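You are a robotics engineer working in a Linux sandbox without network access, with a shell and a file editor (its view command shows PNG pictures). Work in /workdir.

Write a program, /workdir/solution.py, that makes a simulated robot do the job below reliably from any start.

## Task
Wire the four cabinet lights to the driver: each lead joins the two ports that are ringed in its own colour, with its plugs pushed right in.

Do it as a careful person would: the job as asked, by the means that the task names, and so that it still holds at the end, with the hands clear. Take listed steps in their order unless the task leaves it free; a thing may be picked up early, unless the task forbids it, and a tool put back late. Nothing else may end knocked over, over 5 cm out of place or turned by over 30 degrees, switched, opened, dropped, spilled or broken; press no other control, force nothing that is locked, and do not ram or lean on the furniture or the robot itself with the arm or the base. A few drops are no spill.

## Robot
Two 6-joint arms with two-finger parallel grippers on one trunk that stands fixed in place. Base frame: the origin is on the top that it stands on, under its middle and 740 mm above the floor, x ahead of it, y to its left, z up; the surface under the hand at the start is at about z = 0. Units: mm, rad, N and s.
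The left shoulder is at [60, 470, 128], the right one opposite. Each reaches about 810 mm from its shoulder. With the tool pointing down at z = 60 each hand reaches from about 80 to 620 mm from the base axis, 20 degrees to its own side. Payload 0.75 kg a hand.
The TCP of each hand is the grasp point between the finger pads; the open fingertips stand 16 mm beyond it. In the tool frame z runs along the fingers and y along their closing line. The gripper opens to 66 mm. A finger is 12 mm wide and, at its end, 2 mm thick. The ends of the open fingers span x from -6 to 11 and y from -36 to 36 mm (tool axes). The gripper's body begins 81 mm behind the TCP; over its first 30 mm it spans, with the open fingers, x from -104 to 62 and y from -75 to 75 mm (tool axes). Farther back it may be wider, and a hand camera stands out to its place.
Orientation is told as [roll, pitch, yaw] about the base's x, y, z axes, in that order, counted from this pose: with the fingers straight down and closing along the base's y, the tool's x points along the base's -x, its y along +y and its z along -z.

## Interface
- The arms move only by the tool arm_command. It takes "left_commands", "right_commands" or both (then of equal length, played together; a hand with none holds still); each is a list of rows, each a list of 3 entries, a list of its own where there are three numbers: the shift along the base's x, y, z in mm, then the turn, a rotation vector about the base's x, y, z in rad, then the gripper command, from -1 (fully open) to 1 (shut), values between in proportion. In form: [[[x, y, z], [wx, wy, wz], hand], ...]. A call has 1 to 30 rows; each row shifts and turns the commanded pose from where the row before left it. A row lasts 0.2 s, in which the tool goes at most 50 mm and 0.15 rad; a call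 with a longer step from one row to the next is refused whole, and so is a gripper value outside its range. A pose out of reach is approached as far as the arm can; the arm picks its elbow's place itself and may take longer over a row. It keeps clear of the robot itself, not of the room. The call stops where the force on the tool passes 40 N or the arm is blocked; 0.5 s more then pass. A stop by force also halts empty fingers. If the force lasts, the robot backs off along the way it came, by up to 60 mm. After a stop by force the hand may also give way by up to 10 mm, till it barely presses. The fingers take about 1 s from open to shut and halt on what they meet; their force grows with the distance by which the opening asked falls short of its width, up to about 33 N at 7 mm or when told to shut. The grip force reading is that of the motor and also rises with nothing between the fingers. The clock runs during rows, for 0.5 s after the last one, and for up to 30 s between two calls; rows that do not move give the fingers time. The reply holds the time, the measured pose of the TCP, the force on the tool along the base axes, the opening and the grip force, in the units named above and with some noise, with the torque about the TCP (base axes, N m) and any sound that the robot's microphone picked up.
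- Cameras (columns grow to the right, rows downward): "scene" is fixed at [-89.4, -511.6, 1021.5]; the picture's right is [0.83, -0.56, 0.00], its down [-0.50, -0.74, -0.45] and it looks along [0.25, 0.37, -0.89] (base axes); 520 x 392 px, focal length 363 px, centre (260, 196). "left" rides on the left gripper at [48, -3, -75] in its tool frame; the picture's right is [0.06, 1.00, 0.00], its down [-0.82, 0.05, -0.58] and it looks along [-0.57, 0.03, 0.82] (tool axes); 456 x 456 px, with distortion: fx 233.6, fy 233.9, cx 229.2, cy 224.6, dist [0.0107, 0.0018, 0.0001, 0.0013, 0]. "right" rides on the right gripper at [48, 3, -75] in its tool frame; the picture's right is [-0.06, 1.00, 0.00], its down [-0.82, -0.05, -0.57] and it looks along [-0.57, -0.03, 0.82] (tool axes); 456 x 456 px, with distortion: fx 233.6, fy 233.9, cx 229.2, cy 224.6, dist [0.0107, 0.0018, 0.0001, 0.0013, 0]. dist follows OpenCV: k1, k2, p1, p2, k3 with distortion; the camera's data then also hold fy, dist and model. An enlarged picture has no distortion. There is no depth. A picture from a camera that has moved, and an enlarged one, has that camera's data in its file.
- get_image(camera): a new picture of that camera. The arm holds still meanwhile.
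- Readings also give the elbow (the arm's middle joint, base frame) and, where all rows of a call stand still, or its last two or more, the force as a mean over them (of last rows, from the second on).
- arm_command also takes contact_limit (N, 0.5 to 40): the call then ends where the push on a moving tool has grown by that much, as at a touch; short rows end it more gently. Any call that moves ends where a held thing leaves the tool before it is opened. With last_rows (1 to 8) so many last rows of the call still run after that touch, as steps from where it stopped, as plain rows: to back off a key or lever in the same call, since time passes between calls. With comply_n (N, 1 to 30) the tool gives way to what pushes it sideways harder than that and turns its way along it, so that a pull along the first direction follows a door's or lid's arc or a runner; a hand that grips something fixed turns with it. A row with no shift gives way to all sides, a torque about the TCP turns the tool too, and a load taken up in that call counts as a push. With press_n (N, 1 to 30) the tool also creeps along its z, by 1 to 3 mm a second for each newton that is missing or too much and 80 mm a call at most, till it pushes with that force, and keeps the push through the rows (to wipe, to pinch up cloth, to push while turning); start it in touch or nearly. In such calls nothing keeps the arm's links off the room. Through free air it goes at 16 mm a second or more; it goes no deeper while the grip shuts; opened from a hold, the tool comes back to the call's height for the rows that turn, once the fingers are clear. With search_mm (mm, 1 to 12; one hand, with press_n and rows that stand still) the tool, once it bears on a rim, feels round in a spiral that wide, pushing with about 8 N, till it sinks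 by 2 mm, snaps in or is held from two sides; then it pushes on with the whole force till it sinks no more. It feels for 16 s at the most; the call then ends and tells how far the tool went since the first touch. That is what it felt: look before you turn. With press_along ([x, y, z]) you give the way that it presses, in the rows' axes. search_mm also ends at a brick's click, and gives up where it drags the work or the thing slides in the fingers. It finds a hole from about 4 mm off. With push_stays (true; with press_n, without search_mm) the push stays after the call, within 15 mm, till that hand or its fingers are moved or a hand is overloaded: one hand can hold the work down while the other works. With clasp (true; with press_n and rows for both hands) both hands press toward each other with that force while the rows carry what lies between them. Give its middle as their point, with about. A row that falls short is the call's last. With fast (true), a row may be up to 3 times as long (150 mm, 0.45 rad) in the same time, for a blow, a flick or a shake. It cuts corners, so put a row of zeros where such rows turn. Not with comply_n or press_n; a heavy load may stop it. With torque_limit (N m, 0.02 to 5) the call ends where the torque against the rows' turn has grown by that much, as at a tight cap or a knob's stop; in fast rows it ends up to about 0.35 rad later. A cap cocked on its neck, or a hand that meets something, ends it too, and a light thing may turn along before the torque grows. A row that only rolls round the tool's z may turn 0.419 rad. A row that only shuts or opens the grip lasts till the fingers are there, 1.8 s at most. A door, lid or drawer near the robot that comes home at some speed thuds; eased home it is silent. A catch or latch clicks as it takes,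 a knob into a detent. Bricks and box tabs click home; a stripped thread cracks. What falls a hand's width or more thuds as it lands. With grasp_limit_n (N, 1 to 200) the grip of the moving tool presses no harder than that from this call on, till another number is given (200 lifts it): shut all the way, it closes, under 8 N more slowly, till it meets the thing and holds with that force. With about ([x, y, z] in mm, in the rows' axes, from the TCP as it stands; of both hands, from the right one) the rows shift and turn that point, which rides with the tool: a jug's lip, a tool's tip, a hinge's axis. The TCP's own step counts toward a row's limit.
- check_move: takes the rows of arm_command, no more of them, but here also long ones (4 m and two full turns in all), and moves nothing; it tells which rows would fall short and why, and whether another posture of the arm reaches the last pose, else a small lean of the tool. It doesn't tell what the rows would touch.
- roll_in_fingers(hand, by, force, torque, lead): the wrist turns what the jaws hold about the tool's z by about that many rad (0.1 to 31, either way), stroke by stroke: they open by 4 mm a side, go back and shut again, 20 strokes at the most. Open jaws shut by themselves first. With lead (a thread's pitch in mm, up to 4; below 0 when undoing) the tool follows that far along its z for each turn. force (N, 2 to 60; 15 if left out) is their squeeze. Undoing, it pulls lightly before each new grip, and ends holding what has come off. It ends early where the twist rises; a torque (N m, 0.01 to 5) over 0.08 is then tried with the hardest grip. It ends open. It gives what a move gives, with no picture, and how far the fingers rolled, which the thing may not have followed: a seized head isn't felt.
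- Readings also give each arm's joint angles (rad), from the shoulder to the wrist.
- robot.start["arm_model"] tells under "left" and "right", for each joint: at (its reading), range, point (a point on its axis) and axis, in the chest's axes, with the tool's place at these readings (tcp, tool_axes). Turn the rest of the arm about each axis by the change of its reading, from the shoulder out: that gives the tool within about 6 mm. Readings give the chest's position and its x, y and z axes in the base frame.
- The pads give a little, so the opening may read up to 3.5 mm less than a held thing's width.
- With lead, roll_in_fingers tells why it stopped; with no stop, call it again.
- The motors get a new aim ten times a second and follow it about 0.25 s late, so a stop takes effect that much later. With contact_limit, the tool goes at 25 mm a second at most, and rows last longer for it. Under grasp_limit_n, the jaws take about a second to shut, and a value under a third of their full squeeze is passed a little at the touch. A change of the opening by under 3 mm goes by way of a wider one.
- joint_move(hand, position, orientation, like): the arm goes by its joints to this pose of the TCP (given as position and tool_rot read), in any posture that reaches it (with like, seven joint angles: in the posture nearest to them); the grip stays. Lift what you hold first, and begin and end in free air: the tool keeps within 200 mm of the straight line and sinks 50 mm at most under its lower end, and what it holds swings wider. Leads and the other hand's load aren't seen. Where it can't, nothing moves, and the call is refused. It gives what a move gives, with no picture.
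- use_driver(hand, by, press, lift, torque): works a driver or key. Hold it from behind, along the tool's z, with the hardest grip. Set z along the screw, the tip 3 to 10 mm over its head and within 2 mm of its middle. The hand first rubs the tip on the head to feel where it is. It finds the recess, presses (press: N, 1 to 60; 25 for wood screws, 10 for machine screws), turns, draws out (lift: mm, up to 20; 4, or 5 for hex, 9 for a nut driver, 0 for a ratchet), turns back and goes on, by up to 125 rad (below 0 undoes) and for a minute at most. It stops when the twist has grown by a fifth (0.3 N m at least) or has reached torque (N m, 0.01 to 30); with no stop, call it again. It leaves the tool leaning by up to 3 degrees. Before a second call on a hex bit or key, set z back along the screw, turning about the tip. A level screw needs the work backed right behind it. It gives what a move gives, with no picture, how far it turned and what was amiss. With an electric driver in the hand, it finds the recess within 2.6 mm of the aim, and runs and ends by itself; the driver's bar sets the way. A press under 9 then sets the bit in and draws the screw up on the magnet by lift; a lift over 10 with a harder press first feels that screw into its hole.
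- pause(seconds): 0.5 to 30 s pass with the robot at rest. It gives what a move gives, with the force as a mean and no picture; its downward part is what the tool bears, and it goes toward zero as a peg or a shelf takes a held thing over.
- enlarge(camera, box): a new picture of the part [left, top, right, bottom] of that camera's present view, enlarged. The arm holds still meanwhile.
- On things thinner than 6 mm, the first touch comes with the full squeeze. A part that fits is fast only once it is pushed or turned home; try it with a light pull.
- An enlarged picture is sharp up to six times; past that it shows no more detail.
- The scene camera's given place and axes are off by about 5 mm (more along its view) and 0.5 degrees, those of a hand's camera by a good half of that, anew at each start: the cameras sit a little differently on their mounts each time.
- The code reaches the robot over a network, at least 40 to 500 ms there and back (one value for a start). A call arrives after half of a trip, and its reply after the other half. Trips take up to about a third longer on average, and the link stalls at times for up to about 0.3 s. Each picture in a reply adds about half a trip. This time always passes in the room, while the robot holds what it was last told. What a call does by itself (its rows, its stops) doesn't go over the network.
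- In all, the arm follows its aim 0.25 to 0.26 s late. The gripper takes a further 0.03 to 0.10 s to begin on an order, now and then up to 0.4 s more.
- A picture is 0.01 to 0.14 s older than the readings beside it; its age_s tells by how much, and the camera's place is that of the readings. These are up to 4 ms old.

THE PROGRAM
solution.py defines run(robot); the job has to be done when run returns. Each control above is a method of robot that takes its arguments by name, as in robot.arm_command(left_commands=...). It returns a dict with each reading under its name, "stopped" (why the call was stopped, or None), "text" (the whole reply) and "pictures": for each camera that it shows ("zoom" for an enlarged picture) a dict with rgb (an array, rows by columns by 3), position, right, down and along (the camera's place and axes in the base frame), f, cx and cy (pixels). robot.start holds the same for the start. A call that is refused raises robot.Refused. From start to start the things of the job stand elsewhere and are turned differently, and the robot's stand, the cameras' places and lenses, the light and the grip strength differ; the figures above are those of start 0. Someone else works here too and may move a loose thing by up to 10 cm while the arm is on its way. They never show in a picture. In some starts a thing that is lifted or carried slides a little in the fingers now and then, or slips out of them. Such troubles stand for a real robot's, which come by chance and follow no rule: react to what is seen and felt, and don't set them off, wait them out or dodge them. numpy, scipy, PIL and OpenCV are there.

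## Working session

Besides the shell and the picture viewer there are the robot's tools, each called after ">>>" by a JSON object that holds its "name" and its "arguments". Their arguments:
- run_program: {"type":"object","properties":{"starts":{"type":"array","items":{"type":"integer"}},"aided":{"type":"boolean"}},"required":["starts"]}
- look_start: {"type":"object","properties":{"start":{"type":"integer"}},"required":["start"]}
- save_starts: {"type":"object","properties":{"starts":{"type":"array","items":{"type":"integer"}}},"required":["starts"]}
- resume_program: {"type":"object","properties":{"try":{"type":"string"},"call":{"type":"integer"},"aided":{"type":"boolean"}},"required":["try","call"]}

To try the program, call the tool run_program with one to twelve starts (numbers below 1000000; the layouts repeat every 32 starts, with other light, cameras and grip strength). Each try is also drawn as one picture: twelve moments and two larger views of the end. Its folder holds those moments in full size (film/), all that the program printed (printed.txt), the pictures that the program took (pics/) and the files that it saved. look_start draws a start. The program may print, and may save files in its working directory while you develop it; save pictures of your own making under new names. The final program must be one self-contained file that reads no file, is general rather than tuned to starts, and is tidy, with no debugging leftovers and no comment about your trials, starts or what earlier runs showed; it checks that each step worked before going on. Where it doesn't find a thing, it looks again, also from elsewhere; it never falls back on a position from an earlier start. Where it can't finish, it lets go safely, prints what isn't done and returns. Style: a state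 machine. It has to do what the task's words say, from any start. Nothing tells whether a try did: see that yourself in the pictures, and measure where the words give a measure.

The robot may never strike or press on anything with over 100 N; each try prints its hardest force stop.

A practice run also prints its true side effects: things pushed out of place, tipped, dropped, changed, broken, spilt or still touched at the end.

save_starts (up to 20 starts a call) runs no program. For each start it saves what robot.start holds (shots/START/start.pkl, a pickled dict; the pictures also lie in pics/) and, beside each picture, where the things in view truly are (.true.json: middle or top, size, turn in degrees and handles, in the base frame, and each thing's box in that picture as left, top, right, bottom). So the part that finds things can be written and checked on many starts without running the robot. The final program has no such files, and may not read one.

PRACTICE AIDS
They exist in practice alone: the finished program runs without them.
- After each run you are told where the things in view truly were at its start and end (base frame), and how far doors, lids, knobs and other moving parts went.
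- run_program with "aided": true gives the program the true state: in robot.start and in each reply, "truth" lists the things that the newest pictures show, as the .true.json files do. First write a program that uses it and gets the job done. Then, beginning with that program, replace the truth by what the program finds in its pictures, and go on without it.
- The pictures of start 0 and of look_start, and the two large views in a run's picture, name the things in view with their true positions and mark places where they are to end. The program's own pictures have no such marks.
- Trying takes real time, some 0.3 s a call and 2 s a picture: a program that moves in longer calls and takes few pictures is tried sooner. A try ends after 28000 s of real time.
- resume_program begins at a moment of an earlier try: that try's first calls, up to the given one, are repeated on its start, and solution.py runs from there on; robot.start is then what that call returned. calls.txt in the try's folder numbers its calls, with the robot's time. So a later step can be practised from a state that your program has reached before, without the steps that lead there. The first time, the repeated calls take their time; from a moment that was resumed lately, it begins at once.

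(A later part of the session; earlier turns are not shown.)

```bash
cd /workdir; cat src/p1b_panel* ; cat src/p2_arm*
```

```text
# ---------------------------------------------------------------- ports and panel

RING_OUTER, RING_INNER = 13.0, 6.1
# The ports on the panel (along it, across it, height): the driver's row, then the lights' row.
PORTS = np.array([[u, -50.0, 42.0] for u in (-75, -25, 25, 75)]
                 + [[u, 23.0, 33.5] for u in (-150, -50, 50, 150)])


def circle(radius, count, phase=0.0):
    a = (np.arange(count) + phase) * 2 * np.pi / count
    return radius * np.stack([np.cos(a), np.sin(a), np.zeros(count)], 1)


def ring_scores(view, colour, centres, axes=np.eye(3), size=1.0):
    """How well a ring of this colour on a white ground fits at each of the centres."""
    def read(image, radius, count):
        return sample(image, view.project(centres[:, None] + circle(radius * size, count) @ axes.T))

    tint = view.tint(colour)
    band = np.minimum(np.minimum(read(tint, 8.0, 16), read(tint, 10.7, 16)), 0.45).mean(1)
    outside = read(view.whiteness(), 14.3, 16).mean(1)
    inside = np.minimum(read(tint, 4.0, 6), 0.45).mean(1)
    return band / 0.45 * (0.3 + 0.7 * outside) * (1 - 0.5 * inside / 0.45)


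def fit_rings(view, origin, axes, rings, prior, reaches):
    """Fit the pose of a set of rings, each given as (colour, centre in the set's own frame).
    Gives the pose and, for each ring, the share of its edge that was found in place."""
    spokes = circle(1.0, 36)
    tangents = np.cross(UP, spokes)
    shares = np.zeros(len(rings))
    for reach in reaches:
        model, found, normals, good, owner, scales = [], [], [], [], [], []
        for k, (colour, centre) in enumerate(rings):
            scale = view.pixels_per_mm(origin + axes @ centre)
            for radius, way, every in ((RING_OUTER, 1, 1), (RING_INNER, -1, 2)):
                local = centre + radius * spokes[::every]
                pixels, normal = image_normals(view, origin + local @ axes.T,
                                               way * spokes[::every] @ axes.T, tangents[::every] @ axes.T)
                edge, clear, beyond = find_edges(view, colour, pixels, normal, max(reach * scale, 1.5), 0.12)
                white = (np.ptp(beyond, axis=1) < 0.3 * beyond.max(1)) & (beyond.max(1) > 90)
                for store, value in ((model, local), (found, edge), (normals, normal), (good, clear & white)):
                    store.append(value)
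                owner.append(np.full(len(local), k))
                scales.append(np.full(len(local), scale))
        model, found, normals, good, owner, scales = map(np.concatenate, (model, found, normals, good, owner, scales))
        if good.sum() < 12:
            return origin, axes, np.zeros(len(rings))
        pivot = model[good].mean(0)
        tolerance = np.maximum(0.5, 0.25 * reach * scales) if reach > 0.7 else 0.5

        def varied(x, origin=origin, axes=axes, pivot=pivot):
            turned = turn(0.02 * x[3:]) @ axes
            return origin + axes @ pivot + x[:3] - turned @ pivot, turned

        def misses(x):
            o, a = varied(x)
            return ((view.project(o + model @ a.T) - found) * normals).sum(1)

        def cost(x):
            miss = (misses(x) / tolerance)[good]
            return np.r_[np.sign(miss) * np.sqrt(np.log1p(miss ** 2)), prior(*varied(x)), 0.01 * x]

        x = least_squares(cost, np.zeros(6), method="lm", max_nfev=120).x
        close = good & (np.abs(misses(x)) < np.maximum(1.0, 0.2 * scales))
        shares = np.array([close[owner == k].mean() for k in range(len(rings))])
        origin, axes = varied(x)
    return origin, axes, shares


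class Port:
    def __init__(self, centre, normal, quality):
        self.centre, self.normal, self.quality = centre, normal, quality


def find_port(view, colour, near, normal, radius):
    """The ring of this colour within `radius` mm of `near`, or None."""
    axes = shortest_turn(UP, normal)
    sight = unit(near - view.pos)
    frame = np.linalg.svd(sight[None])[2]
    across = np.arange(-radius, radius + 0.1, 1.2)
    deep = np.arange(-radius, radius + 0.1, 6.0) if radius > 6 else np.array([-3.0, 0.0, 3.0])
    offsets = np.stack(np.meshgrid(deep, across, across), -1).reshape(-1, 3)
    centres = near + offsets[np.linalg.norm(offsets, axis=1) < radius + 2] @ frame
    scores = ring_scores(view, colour, centres, axes)
    if scores.max() < (0.25 if radius > 12 else 0.12):
        return None

    def prior(_, fitted):
        return np.r_[np.cross(fitted[:, 2], normal) / 0.05, fitted[:, 0] @ axes[:, 1] / 0.001]

    centre, fitted, shares = fit_rings(view, centres[np.argmax(scores)], axes, [(colour, np.zeros(3))],
                                       prior, (2.0, 1.2, 0.7, 0.4))
    return Port(centre, fitted[:, 2], shares[0]) if shares[0] > 0.3 else None


class Panel:
    """The panel's pose and the colour of each of its ports."""

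    def __init__(self, origin, axes, colours):
        self.origin, self.axes, self.colours = origin, axes, colours

    def place(self, local):
        return self.origin + np.asarray(local) @ self.axes.T

    def local(self, points):
        return (np.asarray(points) - self.origin) @ self.axes

    def port(self, index):
        return self.place(PORTS[index])


def rings_in(view):
    """The rings that a picture from above shows, as (colour, place, score)."""
    rings = []
    for colour in HUES:
        rows, columns = np.nonzero(view.tint(colour) > 0.3)
        if not len(rows):
            continue
        spots = view.on_level(np.c_[columns, rows], 38.0)
        spots = spots[np.linalg.norm(spots - view.pos, axis=1) < 600]
        spots = np.unique(np.round(spots / [4, 4, 1]), axis=0) * [4, 4, 1]
        spots = (spots[:, None] + circle(9.0, 8)).reshape(-1, 3)
        spots = np.unique(np.round(spots / [1.5, 1.5, 1]), axis=0) * [1.5, 1.5, 1]
        if not len(spots):
            continue
        scores = np.max([ring_scores(view, colour, spots, size=s) for s in (0.92, 1.0, 1.08)], 0)
        for _ in range(3):
            i = int(np.argmax(scores))
            if scores[i] < 0.3:
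                break
            rings.append((colour, spots[i], scores[i]))
            scores[np.linalg.norm(spots - spots[i], axis=1) < 25] = 0
    return rings


def find_panel(view, colours):
    """The panel in a picture from above, or None. `colours` holds the ports' colours if they are
    known; if not, the picture has to show three rings in each row, which settles the fourth."""
    rings = rings_in(view)
    best, best_score = None, 0.0
    places = np.array([r[1] for r in rings])
    flat = np.array([r[1][0] + 1j * r[1][1] for r in rings])
    slots = PORTS[:, 0] + 1j * PORTS[:, 1]
    for (a, b), (i, j) in itertools.product(itertools.combinations(range(len(rings)), 2),
                                            itertools.permutations(range(len(PORTS)), 2)):
        gain = (flat[b] - flat[a]) / (slots[j] - slots[i])
        if not 0.85 < abs(gain) < 1.18:
            continue
        away = np.abs((flat[a] + (slots - slots[i]) * gain)[:, None] - flat)
        pairs = [(s, r) for s, r in enumerate(away.argmin(1))
                 if away[s, r] < 14 and (not colours or colours[s] == rings[r][0])]
        score = sum(1 - away[s, r] / 40 for s, r in pairs)
        if score > best_score and len(pairs) >= 4 and pairs[0][0] < 4 <= pairs[-1][0]:
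            best, best_score = (pairs, np.angle(gain)), score
    if best is None:
        return None
    pairs, yaw = best
    seen, matched = np.array(pairs).T
    axes = rot_z(yaw)
    origin = places[matched].mean(0) - axes @ PORTS[seen].mean(0)
    pixels = view.project(places[matched])

    def prior(o, a):
        return np.r_[np.cross(a[:, 2], UP) / 0.05, o[2] / 15.0]

    def cost(x):
        o, a = origin + x[:3], turn(x[3:]) @ axes
        return np.r_[(view.project(o + PORTS[seen] @ a.T) - pixels).ravel() / 1.5, prior(o, a)]

    x = least_squares(cost, np.zeros(6), loss="soft_l1").x
    origin, axes, shares = fit_rings(view, origin + x[:3], turn(x[3:]) @ axes,
                                     [(rings[r][0], PORTS[s]) for s, r in pairs], prior, (2.5, 1.5, 0.7))
    if (shares > 0.3).sum() < 4:
        return None
    if not colours:
        shown, colours = {s: rings[r][0] for (s, r), share in zip(pairs, shares) if share > 0.3}, []
        for row in (range(4), range(4, 8)):
            unseen = sorted(set(HUES) - {shown.get(s) for s in row})
            if len(unseen) > 1 or len(unseen) != sum(s not in shown for s in row):
                return None
            colours += [shown.get(s) or unseen[0] for s in row]
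    return Panel(origin, axes, colours)


def may_be_empty(view, colour, centre):
    """Whether a wide picture shows a port's ring with little of its colour in the middle."""
    middle = sample(view.tint(colour), view.project(centre + np.vstack([circle(1.5, 4), circle(4.0, 12)])))
    return ring_scores(view, colour, centre[None])[0] > 0.45 and (middle > 0.25).mean() < 0.4


def socket_share(view, port):
    """How much of the bare metal rim of a port's socket a close picture shows."""
    rim = port.centre + circle(5.0, 24) @ shortest_turn(UP, port.normal).T
    return (sample(view.whiteness(), view.project(rim)) > 0.4).mean()


def stands_right_in(view, colour, port):
    """Whether the plug in a port comes right down to the ring, with no metal showing at
    its foot. None if the picture can't tell."""
    axes = shortest_turn(UP, port.normal)
    eye = (view.pos - port.centre) @ axes
    arc = np.array([heading(bearing(eye) + a) for a in rad(np.linspace(-30, 30, 7))]) @ axes.T

    def tint(name, radius, height=0.0):
        return np.median(sample(view.tint(name), view.project(port.centre + radius * arc + height * port.normal)))

    body = min(tint(colour, BODY_RADIUS, height) for height in (9, 14, 19))
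    radii = (3.5, 4.5, 5.5)
    covered = any(tint(other, radius) > 0.3 for other in HUES if other != colour for radius in radii)
    if body < 0.25 or covered or angle_between(eye, UP) < rad(35):
        return None
    return min(tint(colour, radius) for radius in radii) > 0.35 * body


# ---------------------------------------------------------------- arms

UPPER_ARM, FOREARM, HAND = np.array([59.55, 0.0, 300.0]), 300.0, 199.7
MOVING_JOINTS = [0, 1, 3, 4, 5, 6]
JOINT_PLAY = np.array([5.0, 8.0, 6.0, 1.5, 1.5, 2.0]) * 1e-3   # how far friction lets a joint trail
STIFFNESS = 3.5     # N for each mm that the command lies beyond what the hand rests on
FULL_GAP = 66.0
FINGER_CORNER = np.array([8.5, 0.0, 15.0])     # the fingertips' corner on the camera's side
FINGER_HEEL = np.array([-4.0, 0.0, 15.5])      # and the one on the other side


def line(start, end, step):
    """Tool poses on the straight way from one pose to another, the first left out."""
    shift, spin = end[0] - start[0], rotvec_of(end[1] @ start[1].T)
    n = int(max(1, np.ceil(norm(shift) / step), np.ceil(norm(spin) / 0.12)))
    return [(start[0] + shift * k / n, turn(spin * k / n) @ start[1]) for k in range(1, n + 1)]


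class Arm:
    """One arm: its readings, its kinematics, its camera and its moves."""

    def __init__(self, robot, side, sounds):
        self.robot, self.side, self.sounds = robot, side, sounds
        self.way = 1 if side == "left" else -1
        model = robot.start["arm_model"][side]
        self.limits = np.array(model["range"])[MOVING_JOINTS]
        self.limits[[2, 4], 0] = 0.4, 0.15     # the elbow and the wrist always stay bent
        self.shoulder = np.array(model["point"][1]) + robot.start["chest position"]
        self.grip = -1.0
        self.trail = np.zeros(6)
        self.read(robot.start)
        self.lens = View(robot.start["pictures"][side])
        self.mount = (self.axes.T @ (self.lens.pos - self.pos), self.axes.T @ self.lens.axes)
        self.mount_errors = []

    def read(self, reply):
        side = self.side
        self.pos = np.array(reply[side + "_position"], float)
        self.axes = Rotation.from_euler("xyz", reply[side + "_tool_rot"]).as_matrix() @ FINGERS_DOWN
        self.joints = np.array(reply[side + "_joint angles"])[MOVING_JOINTS]
        self.gap = float(reply[side + "_finger_gap"])
        self.upward_force = float(reply[side + "_force"][2])

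    def listen(self, reply):
        self.sounds += re.findall(r"snap|pop", " ".join(re.findall(r"heard:.*", reply.get("text", ""))))
        return reply

    @property
    def pose(self):
        return self.pos, self.axes

    @property
    def holds_plug(self):
        return self.grip > 0.9 and 8.0 < self.gap < 13.8

    def in_tool(self, plug):
        return plug.moved(self.axes.T, -self.axes.T @ self.pos)

    def in_base(self, plug):
        return plug.moved(self.axes, self.pos)

    # kinematics

    def forearm(self, q):
        """The elbow's place and the forearm's axes."""
        axes = rot_z(-self.way * q[0]) @ rot_y(q[1])
        return self.shoulder + axes @ UPPER_ARM, axes @ rot_y(q[2])

    def forward(self, q):
        elbow, axes = self.forearm(q)
        wrist = elbow + axes[:, 2] * FOREARM
        axes = axes @ rot_z(-self.way * q[3]) @ rot_y(q[4]) @ rot_z(-self.way * q[5])
        return wrist + axes[:, 2] * HAND, axes

    def inverse(self, pose):
        """The joint angles for a tool pose, with the wrist bent downward."""
        pos, axes = pose
        wrist = pos - axes[:, 2] * HAND - self.shoulder
        upper, kink = norm(UPPER_ARM), np.arctan2(UPPER_ARM[0], UPPER_ARM[2])
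        cosine = np.clip((wrist @ wrist - upper ** 2 - FOREARM ** 2) / (2 * upper * FOREARM), -1, 1)
        bend, waist = np.arccos(cosine), bearing(wrist)
        lift = (np.arctan2(norm(wrist[:2]), wrist[2])
                - np.arctan2(FOREARM * np.sin(bend), upper + FOREARM * cosine) - kink)
        m = (rot_z(waist) @ rot_y(lift + bend + kink)).T @ axes
        return np.array([-self.way * waist, lift, bend + kink, -self.way * np.arctan2(m[1, 2], m[0, 2]),
                         np.arccos(np.clip(m[2, 2], -1, 1)), -self.way * np.arctan2(m[2, 1], -m[2, 0])])

    def ease(self, pose):
        """How far a pose keeps the joints from their limits, in rad."""
        q = self.inverse(pose)
        return min((q - self.limits[:, 0]).min(), (self.limits[:, 1] - q).min())

    def eased(self, pose):
        """The pose itself, or the nearest one that keeps the joints within their limits."""
        return self.forward(np.clip(self.inverse(pose), self.limits[:, 0] + 0.03, self.limits[:, 1] - 0.06))

    def straight(self, start, end, step):
        """Tool poses along a straight line, as far as the joints allow it."""
        stations = [start] + [self.eased(pose) for pose in line(start, end, step)]
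        return [pose for a, b in zip(stations, stations[1:]) for pose in self.sweep(a, b)]

    def sweep(self, start, end):
        """Tool poses along a straight line in joint space."""
        q0, q1, n = self.inverse(start), self.inverse(end), 1
        while True:
            path = [self.forward(q0 + (q1 - q0) * k / n) for k in range(n + 1)]
            excess = max(max(norm(b[0] - a[0]) / 30, norm(rotvec_of(b[1] @ a[1].T)) / 0.135)
                         for a, b in zip(path, path[1:]))
            if excess <= 1:
                return path[1:]
            n = max(n + 1, int(n * excess))

    # moves

    def rows(self, start, path):
        return [[(b[0] - a[0]).tolist(), rotvec_of(b[1] @ a[1].T).tolist(), self.grip]
                for a, b in zip([start] + path, path)]

    def command(self, rows, **options):
        reply = self.listen(self.robot.arm_command(**{self.side + "_commands": rows}, **options))
        self.read(reply)
        return reply

    def can_follow(self, path, then=()):
        rows = self.rows(self.pose, path[::-(len(path) // 26 + 1)][::-1] + list(then))
        return "fall short" not in self.listen(self.robot.check_move(**{self.side + "_commands": rows}))["text"]

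    def follow(self, path):
        """Move the tool from where it stands through the poses of `path`."""
        poses = [self.pose] + path
        for change in np.diff([self.inverse(pose) for pose in poses], axis=0):
            self.trail = np.clip(self.trail + change / JOINT_PLAY, -1, 1)
        for first in range(0, len(path), 30):
            reply = self.command(self.rows(poses[first], path[first:first + 30]))
            if reply["stopped"] or "out of reach" in reply["text"]:
                self.trail = np.zeros(6)
                raise Trouble("a move of the %s arm ended early" % self.side)

    def nudge(self, pose, step=12.0):
        """A short straight move that allows for the play of each joint that has to turn back."""
        now, goal = self.inverse(self.pose), self.inverse(pose)
        ways = np.where(np.abs(goal - now) > 0.0012, np.sign(goal - now), self.trail)
        self.follow(self.straight(self.pose, self.forward(goal + JOINT_PLAY * (ways - self.trail)), step))

    def shift(self, by, step=12.0):
        self.nudge((self.pos + by, self.axes), step)

    def set_gap(self, gap, rest=5):
        self.grip = float(np.clip(1 - 2 * gap / FULL_GAP, -1, 1))
        self.command(self.rows(self.pose, [self.pose] * rest))

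    # pictures

    def mount_error(self):
        return np.median(self.mount_errors, axis=0) if self.mount_errors else np.zeros(3)

    def take(self, picture):
        view = View(picture)
        self.axes = view.axes @ self.mount[1].T
        self.pos = view.pos - self.axes @ self.mount[0]
        view.pos = view.pos + self.axes @ self.mount_error()
        return view

    def pixels_from(self, pose, points):
        """Where the hand's camera would show these points with the tool at `pose`."""
        local = ((np.asarray(points) - pose[0]) @ pose[1] - self.mount[0]) @ self.mount[1]
        return self.lens.project(self.lens.pos + local @ self.lens.axes.T)

    def would_see(self, pose, points):
        """Which points are in the picture from `pose` and not behind the fingers."""
        pixels = self.pixels_from(pose, points)
        column, row = (pixels - self.lens.centre).T
        free = (row < -62) | (np.abs(column) < 80 + 0.4 * row) if self.grip < 0 else row < -80
        return self.lens.shows(pixels, 14) & free

    def look(self):
        return self.take(self.listen(self.robot.get_image(camera=self.side))["pictures"][self.side])

    def zoom(self, point, half_width):
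        """An enlarged picture round a point, `half_width` mm to each side of it."""
        depth = (self.axes.T @ (point - self.pos) - self.mount[0]) @ self.mount[1][:, 2]
        half = float(np.clip(half_width * self.lens.focal[0] / max(depth, 20.0), 38, 226))
        centre = np.clip(self.pixels_from(self.pose, point), half, self.lens.size - half)
        box = np.r_[centre - half, centre + half].round().astype(int).tolist()
        return self.take(self.listen(self.robot.enlarge(camera=self.side, box=box))["pictures"]["zoom"])

    def learn_mount(self, view):
        """Note how far off its given place the camera sits, if the open fingertips stand out."""
        corners = []
        for sign in (-1, 1):
            expected = view.project(self.pos + self.axes @ (FINGER_CORNER + [0, sign * self.gap / 2, 0]))
            half = int(13 * view.pixels_per_mm(self.pos))
            left, top = (expected - half).astype(int)
            light = view.rgb[top:top + 2 * half, left:left + 2 * half].max(2)
            light = cv2.resize(light, None, fx=4, fy=4, interpolation=cv2.INTER_CUBIC)
            ground, finger = np.percentile(light, [50, 10])
            if ground < finger + 30:
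                return
            dark = (light < 0.6 * ground + 0.4 * finger).astype(np.uint8)
            _, labels, stats, _ = cv2.connectedComponentsWithStats(dark)
            rows, columns = np.nonzero(labels == 1 + np.argmax(stats[1:, cv2.CC_STAT_AREA]))
            i = np.argmax(-rows - 0.7 * sign * columns)
            corners.append((np.array([columns[i], rows[i]]) + 0.5) / 4 - 0.5 + [left, top])
        rays = view.rays(corners) @ self.axes
        between, span = np.stack([rays[1], -rays[0]], 1), [0, self.gap + 0.3, 0]
        depths = np.linalg.lstsq(between, span, rcond=None)[0]
        seen = self.axes.T @ (view.pos - self.pos) + (rays[1] * depths[0] + rays[0] * depths[1]) / 2
        error = self.mount_error() + FINGER_CORNER - seen
        if norm(between @ depths - span) < 1.5 and norm(error) < 12:
            self.mount_errors.append(error)

    def held_plug(self, view, colour, guess, steady=False):
        """The plug between the fingers, in the tool frame, starting from `guess` in that frame.
        A steady one is only expected to have slid along its axis."""
        angle_doubt, depth_doubt = (0.004, 0.5) if steady else (0.12, 3.0)

        def usable(points, names):
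            local = (points - self.pos) @ self.axes
            beyond_tips = (local - FINGER_CORNER) @ guess.axis > 0.6
            behind = (local - FINGER_HEEL) @ [0.96, 0, -0.29] < -1.0
            return (names != "flank") | beyond_tips | behind

        def prior(plug):
            local = self.in_tool(plug)
            return [local.middle[1] / 0.7, local.axis[1] / 0.015, np.cross(local.axis, guess.axis)[1] / angle_doubt,
                    np.cross(local.middle - guess.middle, guess.axis)[1] / depth_doubt]

        best = Plug(guess.face, guess.axis)
        for slide, reach in ((0, 2.0), (4, 3.0), (-4, 3.0), (8, 3.0), (-8, 3.0)):
            start = self.in_base(Plug(guess.at(slide), guess.axis))
            plug = self.in_tool(fit_plug(view, colour, start, prior, (reach, 1.5, 0.8, 0.4), usable))
            if plug.quality > best.quality + 0.2 * (slide != 0):
                best = plug
            if best.quality > 0.8:
                break
        return best
```

```bash
cd /workdir; cat src/p3_room*; sed -n 1,300p src/p4_job.py
```

```text
# ---------------------------------------------------------------- room and routes

WALL_X, ARM_BASE_RADIUS, POLE_RADIUS, FOREARM_RADIUS = 695.0, 97.0, 40.0, 28.0
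# What stands on the panel, as boxes in its frame: middle (along, across), half sizes, height.
PANEL_BOXES = np.array([[0, 0, 200, 100, 10], [0, -59.5, 118, 27.5, 42]]
                       + [[u, 23, 16, 16, 33.5] for u in PORTS[4:, 0]]
                       + [[u, 67, 26, 26, 24] for u in PORTS[4:, 0]], float)
STANDING_HEIGHT = 50.0     # a seated plug with the stiff end of its cable
ARCH_HEIGHT, ARCH_LEAN = 195.0, 70.0     # how high a wired lead stands, and how far it may lean out
LEAD_SPAN = 255.0          # how far apart the tails of a lead's plugs may be taken


def hand_points(gap):
    """Points on the hand's outline in the tool frame: the fingers, and the rest."""
    fingers = [[x, sign * (gap / 2 + y), 15 - 96 * t]
               for t in (0, 0.12, 0.25, 0.4, 0.55, 0.75, 1) for sign in (-1, 1)
               for x in (-4 - 12 * t, 8.5 + 8 * t) for y in (0, 2 + 32 * t)]
    rail = itertools.product((-24, 24), np.linspace(-75, 75, 7), (-81, -111))
    camera = itertools.product((38, 62), (-15, 0, 15), (-68, -95))
    bracket = [[x, y, z] for x, z in ((-102, -96), (-100, -125), (-75, -90), (-50, -95)) for y in (-21, 0, 21)]
    wrist = [point + [0, 0, z] for z in (-140, -190) for point in circle(45, 8)]
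    return np.array(fingers), np.array(list(rail) + list(camera) + bracket + wrist, float)


class Room:
    """What the hands have to keep clear of."""

    def __init__(self):
        self.panel = None
        self.seated = set()

    @staticmethod
    def plug_boxes(ports):
        return np.array([[u, v, 7, 7, z + STANDING_HEIGHT] for u, v, z in PORTS[ports]]).reshape(-1, 5)

    def from_panel(self, points, boxes=None):
        """Each point's distance from the panel and all that stands on it."""
        if self.panel is None:
            return points[:, 2] - 90.0
        boxes = np.vstack([PANEL_BOXES, self.plug_boxes(sorted(self.seated))]) if boxes is None else boxes
        local = (points - self.panel.origin) @ rot_z(bearing(self.panel.axes[:, 0]))
        beyond = np.concatenate([np.abs(local[:, None, :2] - boxes[:, :2]) - boxes[:, 2:4],
                                 (local[:, None, 2] - boxes[:, 4])[..., None]], -1)
        return (np.linalg.norm(np.maximum(beyond, 0), axis=-1) + np.minimum(beyond.max(-1), 0)).min(1)

    def room_below(self, pose, points):
        """How far these points of the hand keep from the bench and the panel with the tool at `pose`."""
        points = pose[0] + points @ pose[1].T
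        return min(self.from_panel(points).min(), points[:, 2].min())

    def room_aside(self, arm, pose, points):
        """How far they and the forearm keep from the wall, the arm's own base and the robot's pole."""
        points = (pose[0] + points @ pose[1].T)[:, :2]
        elbow, axes = arm.forearm(arm.inverse(pose))
        forearm = (elbow + np.linspace(0, FOREARM, 10)[:, None] * axes[:, 2])[:, :2]
        return min(WALL_X - points[:, 0].max(),
                   np.linalg.norm(points - arm.shoulder[:2], axis=1).min() - ARM_BASE_RADIUS,
                   np.linalg.norm(points, axis=1).min() - POLE_RADIUS,
                   np.linalg.norm(forearm, axis=1).min() - POLE_RADIUS - FOREARM_RADIUS)

    def clearance(self, arm, pose, points):
        return min(self.room_below(pose, points), self.room_aside(arm, pose, points))

    def in_arches(self, pose, points):
        """How deep these points of the hand reach into the space where the plugged-in leads arch."""
        depth, places = 0.0, pose[0] + points @ pose[1].T
        for colour in HUES if self.panel else ():
            ends = [PORTS[i] for i in self.seated if self.panel.colours[i] == colour]
            if len(ends) == 1:
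                ends.append(ends[0] + [np.sign(ends[0][0]) * 110, 0, 0])
            if ends:
                start, end = self.panel.place(ends)[:, :2]
                span, offset = end - start, places[:, :2] - start
                aside = np.linalg.norm(offset - np.clip(offset @ span / (span @ span), 0, 1)[:, None] * span, axis=1)
                depth = max(depth, np.minimum(ARCH_LEAN - aside, ARCH_HEIGHT - places[:, 2]).max())
        return depth

    def routes(self, arm, goal, levels, anchor=None):
        """The ways up to one of the `levels`, across, and down to `goal`, the best first.
        With `anchor`, the hand holds a lead whose other end is seated there."""
        if arm.ease(goal) < 0.05:
            return []
        points, options = np.vstack(hand_points(FULL_GAP * (1 - arm.grip) / 2)), []
        tether = np.inf if anchor is None else max(LEAD_SPAN, self.span(arm.pose, anchor) + 10)
        for detour, level in itertools.product((0, 1), levels):
            if detour and options:
                break
            lift, drop = [arm.eased((np.r_[pos[:2], max(pos[2], level)], axes)) for pos, axes in (arm.pose, goal)]
            below = min(self.room_below(pose, points) for pose in (lift, drop))
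            aside = min(self.room_aside(arm, pose, points) for pose in (lift, drop))
            stations = [lift] + [arm.eased((pos + [70, 50 * arm.way, 0], axes)) for pos, axes in (lift, drop)
                                 if detour and self.room_aside(arm, (pos, axes), points) < 70] + [drop]
            across = [pose for a, b in zip(stations, stations[1:]) for pose in arm.sweep(a, b)]
            if all(self.room_below(pose, points) > np.clip(below - 3, 10, 25)
                   and self.room_aside(arm, pose, points) > min(aside - 3, 25)
                   and self.span(pose, anchor) < tether for pose in [lift] + across):
                path = arm.straight(arm.pose, lift, 25) + across + arm.straight(drop, goal, 18)
                options.append((max(self.in_arches(pose, points) for pose in across) + 0.02 * level, path))
        return [path for _, path in sorted(options, key=lambda option: option[0])]

    @staticmethod
    def span(pose, anchor):
        return 0.0 if anchor is None else norm(pose[0] - anchor - UP * STANDING_HEIGHT)


def grasp_pose(plug, angle):
    """The tool pose that takes a loose plug just behind its face, at `angle` to the tool's x."""
    azimuth = bearing(plug.axis * np.cos(angle))
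    slope = np.arctan2(-plug.axis[2], plug.axis @ heading(azimuth))
    axes = leaning(azimuth, slope - angle)
    down = np.cross(axes[:, 1], -plug.axis) * np.sign(np.cos(angle))
    corner, heel = axes @ FINGER_CORNER, axes @ FINGER_HEEL
    front = max(corner @ plug.axis, heel @ plug.axis)
    pos = plug.at(-5.5 - front) + down * (8.5 - max(corner @ down, heel @ down))
    too_low = plug.bottom - 1.0 - (pos[2] + min(corner[2], heel[2]))
    return pos - down * max(too_low, 0) / max(-down[2], 0.5), axes


def plugging_pose(held, port, azimuth, height, tilt=0.0):
    """The tool pose that puts the held plug's tip `height` over a port, along its axis
    or, by `tilt`, with the camera raised."""
    axes = leaning(azimuth, np.pi / 2 - held.slant)
    axes = shortest_turn(axes @ held.axis, -port.normal) @ axes @ rot_y(tilt)
    return port.centre + port.normal * height - axes @ held.tip, axes


def drawn_back(pose, by):
    return pose[0] - by * pose[1][:, 2], pose[1]


# ---------------------------------------------------------------- the job

# A plug is held at a slant to the tool's x, so that the hand stands beside it at the port.
SLANTS = rad([40, 35, 31, 27, 24])     # from the best down
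LEAST_SLANT = rad(22.5)
SPARE_SLANTS = rad([12, 0, 180])       # for tight places; the plug is then laid down and taken anew
USUAL_GRIP = Plug([11.5, 0.0, 19.5], rot_y(-SLANTS[0])[:, 0])
PICK_GAP, LOOSE_GAP = 27.0, 17.0
LEAD_REACH = 215.0                     # how far from its seated end a lead's other plug may be laid
PLUGGING_FORCE = 24.0
RETREAT = 45.0                         # how far the fingers draw back from a plug that they have let go
MOST_SETBACKS = 30


class Wiring:
    """A state machine: each state is a method that does one step, checks it and gives the next."""

    def __init__(self, robot):
        self.robot = robot
        self.sounds = []
        self.arms = [Arm(robot, side, self.sounds) for side in ("left", "right")]
        self.room = Room()
        self.colours = [None] * len(PORTS)
        self.last_seen, self.worker = {}, {}
        self.right_in = {}     # for each port, whether its plug was last seen to stand right in
        self.setbacks = self.misses = self.sweeps = 0
        self.colour = self.index = self.port = self.azimuth = self.angle = self.held = None
        self.plugs, self.tried_azimuths = [], []

    def run(self):
        state = self.start
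        while state:
            try:
                state = state()
            except (Trouble, self.robot.Refused) as trouble:
                print("Setback:", trouble)
                self.setbacks += 1
                self.misses += 1
                state = self.recover if self.setbacks <= MOST_SETBACKS else self.finish

    # helpers: moving

    def go(self, goal, levels=(0, 150, 185, 220), then=()):
        """Move to a pose if there is a way to it, and on from there through the poses of `then`."""
        for path in self.room.routes(self.arm, goal, levels, self.anchor() if self.held else None):
            if self.arm.can_follow(path, then):
                self.arm.follow(path)
                return True
        return False

    def park(self):
        arm = self.arm
        if not any(self.go((np.array([x, y * arm.way, 230.0]), FINGERS_DOWN), (0, 150, 230, 300))
                   for x, y in ((330, 400), (400, 330))):
            raise Trouble("the %s arm has no way to its rest" % arm.side)

    def rise(self, by):
        """Lift the hand, also where it has been pressing on something."""
        arm, goal = self.arm, self.arm.pos[2] + by
        for _ in range(4):
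            if arm.pos[2] < goal - 5:
                arm.shift(UP * (goal - arm.pos[2]))

    def touch_force(self):
        return float(np.clip(self.arm.upward_force, 2.0, 8.0)) + 5.0

    def lowest(self, touch):
        """How low the hand may be sent without pressing harder than `touch`."""
        return self.arm.pos[2] + (self.arm.upward_force - touch) / STIFFNESS

    def lower_to_touch(self, most):
        arm, (pos, axes), touch = self.arm, self.arm.pose, self.touch_force()
        for _ in range(int(most / 3)):
            if arm.upward_force < touch:
                arm.nudge((np.r_[pos[:2], arm.pos[2] - 3.0], axes), 3.0)

    # helpers: looking

    def look_at(self, points, distance, attempt=0, slope=0.0):
        """A picture of these points from above, or by `slope` from the side. Each attempt
        takes it from another direction."""
        arm, middle = self.arm, points.mean(0)
        now, options = arm.inverse(arm.pose), []
        hand = np.vstack(hand_points(FULL_GAP))
        for azimuth, lean, sight, side in itertools.product(rad(np.arange(0, 360, 20)), rad([0, -18, -36]) + slope,
                                                            rad([4, 28]), rad([-15, 0, 15])):
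            axes = leaning(azimuth, lean)
            ray = axes @ unit([-np.sin(sight), np.sin(side), np.cos(sight)])
            pose = (middle - ray * distance - axes @ arm.mount[0], axes)
            if arm.ease(pose) > 0.2 and pose[0][2] > 150:
                cost = (12 * (1 - arm.would_see(pose, points).mean()) + 3 * abs(angle_between(ray, -UP) - slope)
                        + 0.1 * self.room.in_arches(pose, hand) + 0.3 * norm(arm.inverse(pose) - now)
                        + 1.5 * np.cos(azimuth - 2.1 * attempt) * (attempt > 0))
                options.append((cost, pose))
        for _, pose in sorted(options, key=lambda option: option[0])[:80]:
            if self.room.clearance(arm, pose, hand) > 25 and self.go(pose):
                return arm.look()
        raise Trouble("the %s arm has no place to look from" % arm.side)

    def ports_of(self, colour):
        return [i for i, c in enumerate(self.colours) if c == colour]

    def anchor(self):
        """Where the present lead's seated end is, if it has one."""
        seated = [i for i in self.ports_of(self.colour) if i in self.room.seated]
        return self.room.panel.port(seated[0]) if seated else None

    def spot_plugs(self, view, colour):
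        """The loose plugs of a colour in a wide picture, each checked in an enlarged one."""
        panel = self.room.panel
        fixed = [] if panel is None else [panel.port(i) + UP * height for i in self.ports_of(colour)
                                          for height in ((0, 15, 30) if i in self.room.seated else (0,))]

        def may_be(plug):
            sight = plug.middle - view.pos
            return all(angle_between(sight, point - view.pos) * norm(sight) > 15 for point in fixed)

        plugs, zoomed = [], []
        for guess in filter(may_be, plug_candidates(view, colour, 9.0, 10)):
            if len(zoomed) < 4 and all(norm(guess.middle - place) > 48 for place in zoomed):
                zoomed.append(guess.middle)
                for plug in loose_plugs(self.arm.zoom(guess.middle, 75), colour, (9.0, 40.0), may_be):
                    if plug.quality > 0.72 and all(norm(plug.middle - other.middle) > 11 for other in plugs):
                        plugs.append(plug)
            if len(plugs) + len(self.room.seated & set(self.ports_of(colour))) >= 2:
                break
        return plugs

    def see_again(self, plug, half_widths=(42, 70)):
        for half_width in half_widths:
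            view = self.arm.zoom(plug.middle, half_width)
            found = loose_plugs(view, self.colour, (plug.middle[2],),
                                lambda p: norm(p.middle - plug.middle) < 0.8 * half_width)
            if found:
                return min(found, key=lambda p: norm(p.middle - plug.middle) + 20 * angle_between(p.axis, plug.axis))
        raise Trouble("the %s plug isn't where it was" % self.colour)

    def examine(self, index, near, radius):
        """Take a close picture of a port that should have its plug, and note what it shows."""
        colour = self.colours[index]
        view = self.arm.zoom(near.centre + UP * 12, 28 + radius)
        port = find_port(view, colour, near.centre, near.normal, radius)
        if port and socket_share(view, port) > 0.6:
            self.room.seated.discard(index)
        elif port:
            verdict = stands_right_in(view, colour, port)
            if verdict is not None:
                self.right_in[index] = verdict
        return port

    def proud(self):
        """The ports whose plugs stand too high."""
        return {i for i in self.room.seated if not self.right_in.get(i, True)}

    # helpers: gripping

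    def grasp_room(self, pose):
        """By how much a grasp has more room than it needs: from things, from the joints'
        limits and from the straight wrist, where small moves take wide swings."""
        arm, body = self.arm, hand_points(PICK_GAP)[1]
        from_panel = self.room.from_panel(pose[0] + body @ pose[1].T).min()
        return min(self.room.clearance(arm, pose, body) - 12, from_panel - 19,
                   200 * arm.ease(pose) - 25, 100 * (arm.inverse(pose)[4] - 0.4))

    def grasp_at(self, plug):
        """The tool pose that takes the plug as it lies now."""
        pose = grasp_pose(plug, self.angle)
        if self.grasp_room(pose) < -14:
            self.last_seen[self.colour] = plug.middle
            raise Trouble("the %s plug has slid to where the hand has no room" % self.colour)
        return pose

    def check_grip(self):
        if not self.arm.holds_plug:
            raise Trouble("the %s plug isn't between the fingers" % self.colour)

    def measure_grip(self):
        """See how the plug lies in the fingers, and tell whether it can be plugged in like that."""
        arm = self.arm
        self.check_grip()
        self.held = arm.held_plug(arm.zoom(arm.in_base(self.held).at(-12), 32), self.colour, self.held)
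        return self.grip_will_do()

    def grip_will_do(self):
        ahead = (self.held.face - FINGER_CORNER) @ self.held.axis
        return self.held.quality > 0.5 and 1.5 < ahead < 14 and LEAST_SLANT < self.held.slant < rad(70)

    def put_down(self):
        """Lay the held plug on the bench where there is room for a good grip, and loosen the fingers."""
        arm, anchor, options = self.arm, self.anchor(), []
        now = arm.in_base(self.held)
        self.angle = SLANTS[0] if anchor is None else SLANTS[2]
        for x, y, way in itertools.product(range(80, 561, 30), range(-150, 521, 30), rad(np.arange(0, 360, 20))):
            plug = Plug([x, y * arm.way, BODY_RADIUS], heading(way))
            cost = norm((plug.middle - now.middle)[:2])
            if anchor is None:
                options.append((cost + 70 * angle_between(plug.axis, now.axis) + 2 * max(260 - y, 0), plug))
            elif norm(plug.tail - anchor) < LEAD_REACH:
                outward = angle_between(plug.axis, (plug.tail - anchor) * [1, 1, 0])
                options.append((cost + 100 * abs(outward - rad(25)), plug))
        for _, plug in sorted(options, key=lambda option: option[0]):
            if (self.room.from_panel(np.array([plug.tip, plug.tail])).min() < 25
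                    or self.grasp_room(grasp_pose(plug, self.angle)) < 8):
                continue
            axes = grasp_pose(plug, self.held.slant)[1]
            pos = plug.face - axes @ self.held.face
            if self.grasp_room((pos, axes)) > 0 and self.go((pos + UP * 45, axes), (0, 100, 140, 180, 220)):
                break
        else:
            raise Trouble("there is no room to lay the %s plug down" % self.colour)
        arm.nudge((pos + UP * 20, axes))
        self.lower_to_touch(39)
        plug, self.held = arm.in_base(self.held), None
        self.last_seen[self.colour] = plug.middle
        arm.set_gap(LOOSE_GAP)
        return plug

    # helpers: plugging in

    def azimuths(self, held):
        """The sides from which the hand can work at the present port, the best first: with room
        for it, outside the leads' arches, and unlike those that have failed."""
        arm, room, options = self.arm, self.room, []
        fingers, body = hand_points(2 * BODY_RADIUS)
        hand = np.vstack([fingers, body])
        others = sorted(room.seated - {self.index})
        anchors = [room.panel.port(i) for i in others if self.colours[i] == self.colour]
        wanted = (bearing(self.port.centre - anchors[0]) if anchors
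                  else arm.way * rad(90 if PORTS[self.index, 1] < 0 else 60))
        for azimuth in arm.way * rad(np.arange(-20, 220, 10)):
            pos, axes = home = plugging_pose(held, self.port, azimuth, -PIN_LENGTH)
            over, back = self.over_port(held, azimuth), drawn_back(home, RETREAT)
            ease = min(arm.ease(pose) for pose in (home, over, back))
            free = min(room.clearance(arm, pose, body) for pose in (home, back))
            if ease < 0.1 or free < 5:
                continue
            aside = room.from_panel(pos + hand @ axes.T, room.plug_boxes(others)).min() if others else 35
            cost = (15 * abs(wrap(azimuth - wanted)) - 1.5 * min(aside, 22) - min(free, 20) - 50 * min(ease, 0.3)
                    + 0.15 * room.in_arches(home, body)
                    + sum(20 * max(1 - abs(wrap(azimuth - tried)) / rad(25), 0) for tried in self.tried_azimuths))
            options.append((cost, azimuth))
        return [azimuth for _, azimuth in sorted(options)]

    def over_port(self, held, azimuth):
        """Where a carried plug arrives: over its port, with the camera raised for a good view of it."""
        return plugging_pose(held, self.port, azimuth, 38, max(rad(50) - held.slant, 0.0))

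    def note_port(self, port):
        self.room.panel.origin += port.centre - self.room.panel.port(self.index)
        self.port = port

    def sight_port(self, radius, half_width):
        """Measure the port, and in a close picture the held plug too. A ring that isn't
        where it was expected only counts if its empty socket shows."""
        arm = self.arm
        self.check_grip()
        view = arm.zoom((arm.in_base(self.held).tail + 1.2 * self.port.centre - UP * 8) / 2.2, half_width)
        if half_width < 60:
            held = arm.held_plug(view, self.colour, self.held, steady=True)
            self.held = held if held.quality > 0.6 else self.held
        port = find_port(view, self.colour, self.port.centre, self.port.normal, radius)
        if port and (norm(port.centre - self.port.centre) < 12 or socket_share(view, port) > 0.2):
            self.note_port(port)
            return True
        return False

    def tip_offset(self):
        """The pin's tip from the port's middle: towards the hand's side, across that, and up."""
        offset = self.arm.in_base(self.held).tip - self.port.centre
        return offset @ shortest_turn(UP, self.port.normal) @ rot_z(self.azimuth)

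    def aim(self, along, height, step):
        pos, axes = plugging_pose(self.held, self.port, self.azimuth, height)
        self.arm.nudge((pos + along * heading(self.azimuth), axes), step)

    def steer(self, along, height, within):
        for _ in range(4):
            self.aim(along, height, 8.0)
            miss = self.tip_offset() - [along, 0, height]
            if (norm(miss[:2]) < within and abs(miss[2]) < 2.0) or self.arm.upward_force > 18:
                break

    def snapped(self):
        return self.sounds[-1:] == ["snap"]

    def push_home(self):
        """Push till the plug snaps. A load makes the soft wrist creep aside, which would
        jam the pin, so each short step also steers the hand back."""
        arm, (pos, axes), down = self.arm, self.arm.pose, -self.port.normal
        for _ in range(16):
            sunk = (arm.pos - pos) @ down
            if self.snapped() or arm.upward_force > PLUGGING_FORCE or sunk > PIN_LENGTH + 3:
                break
            on_axis = pos + sunk * down
            arm.nudge((on_axis + 0.5 * (on_axis - arm.pos) + 3 * down, axes), 5.0)

    # states
```

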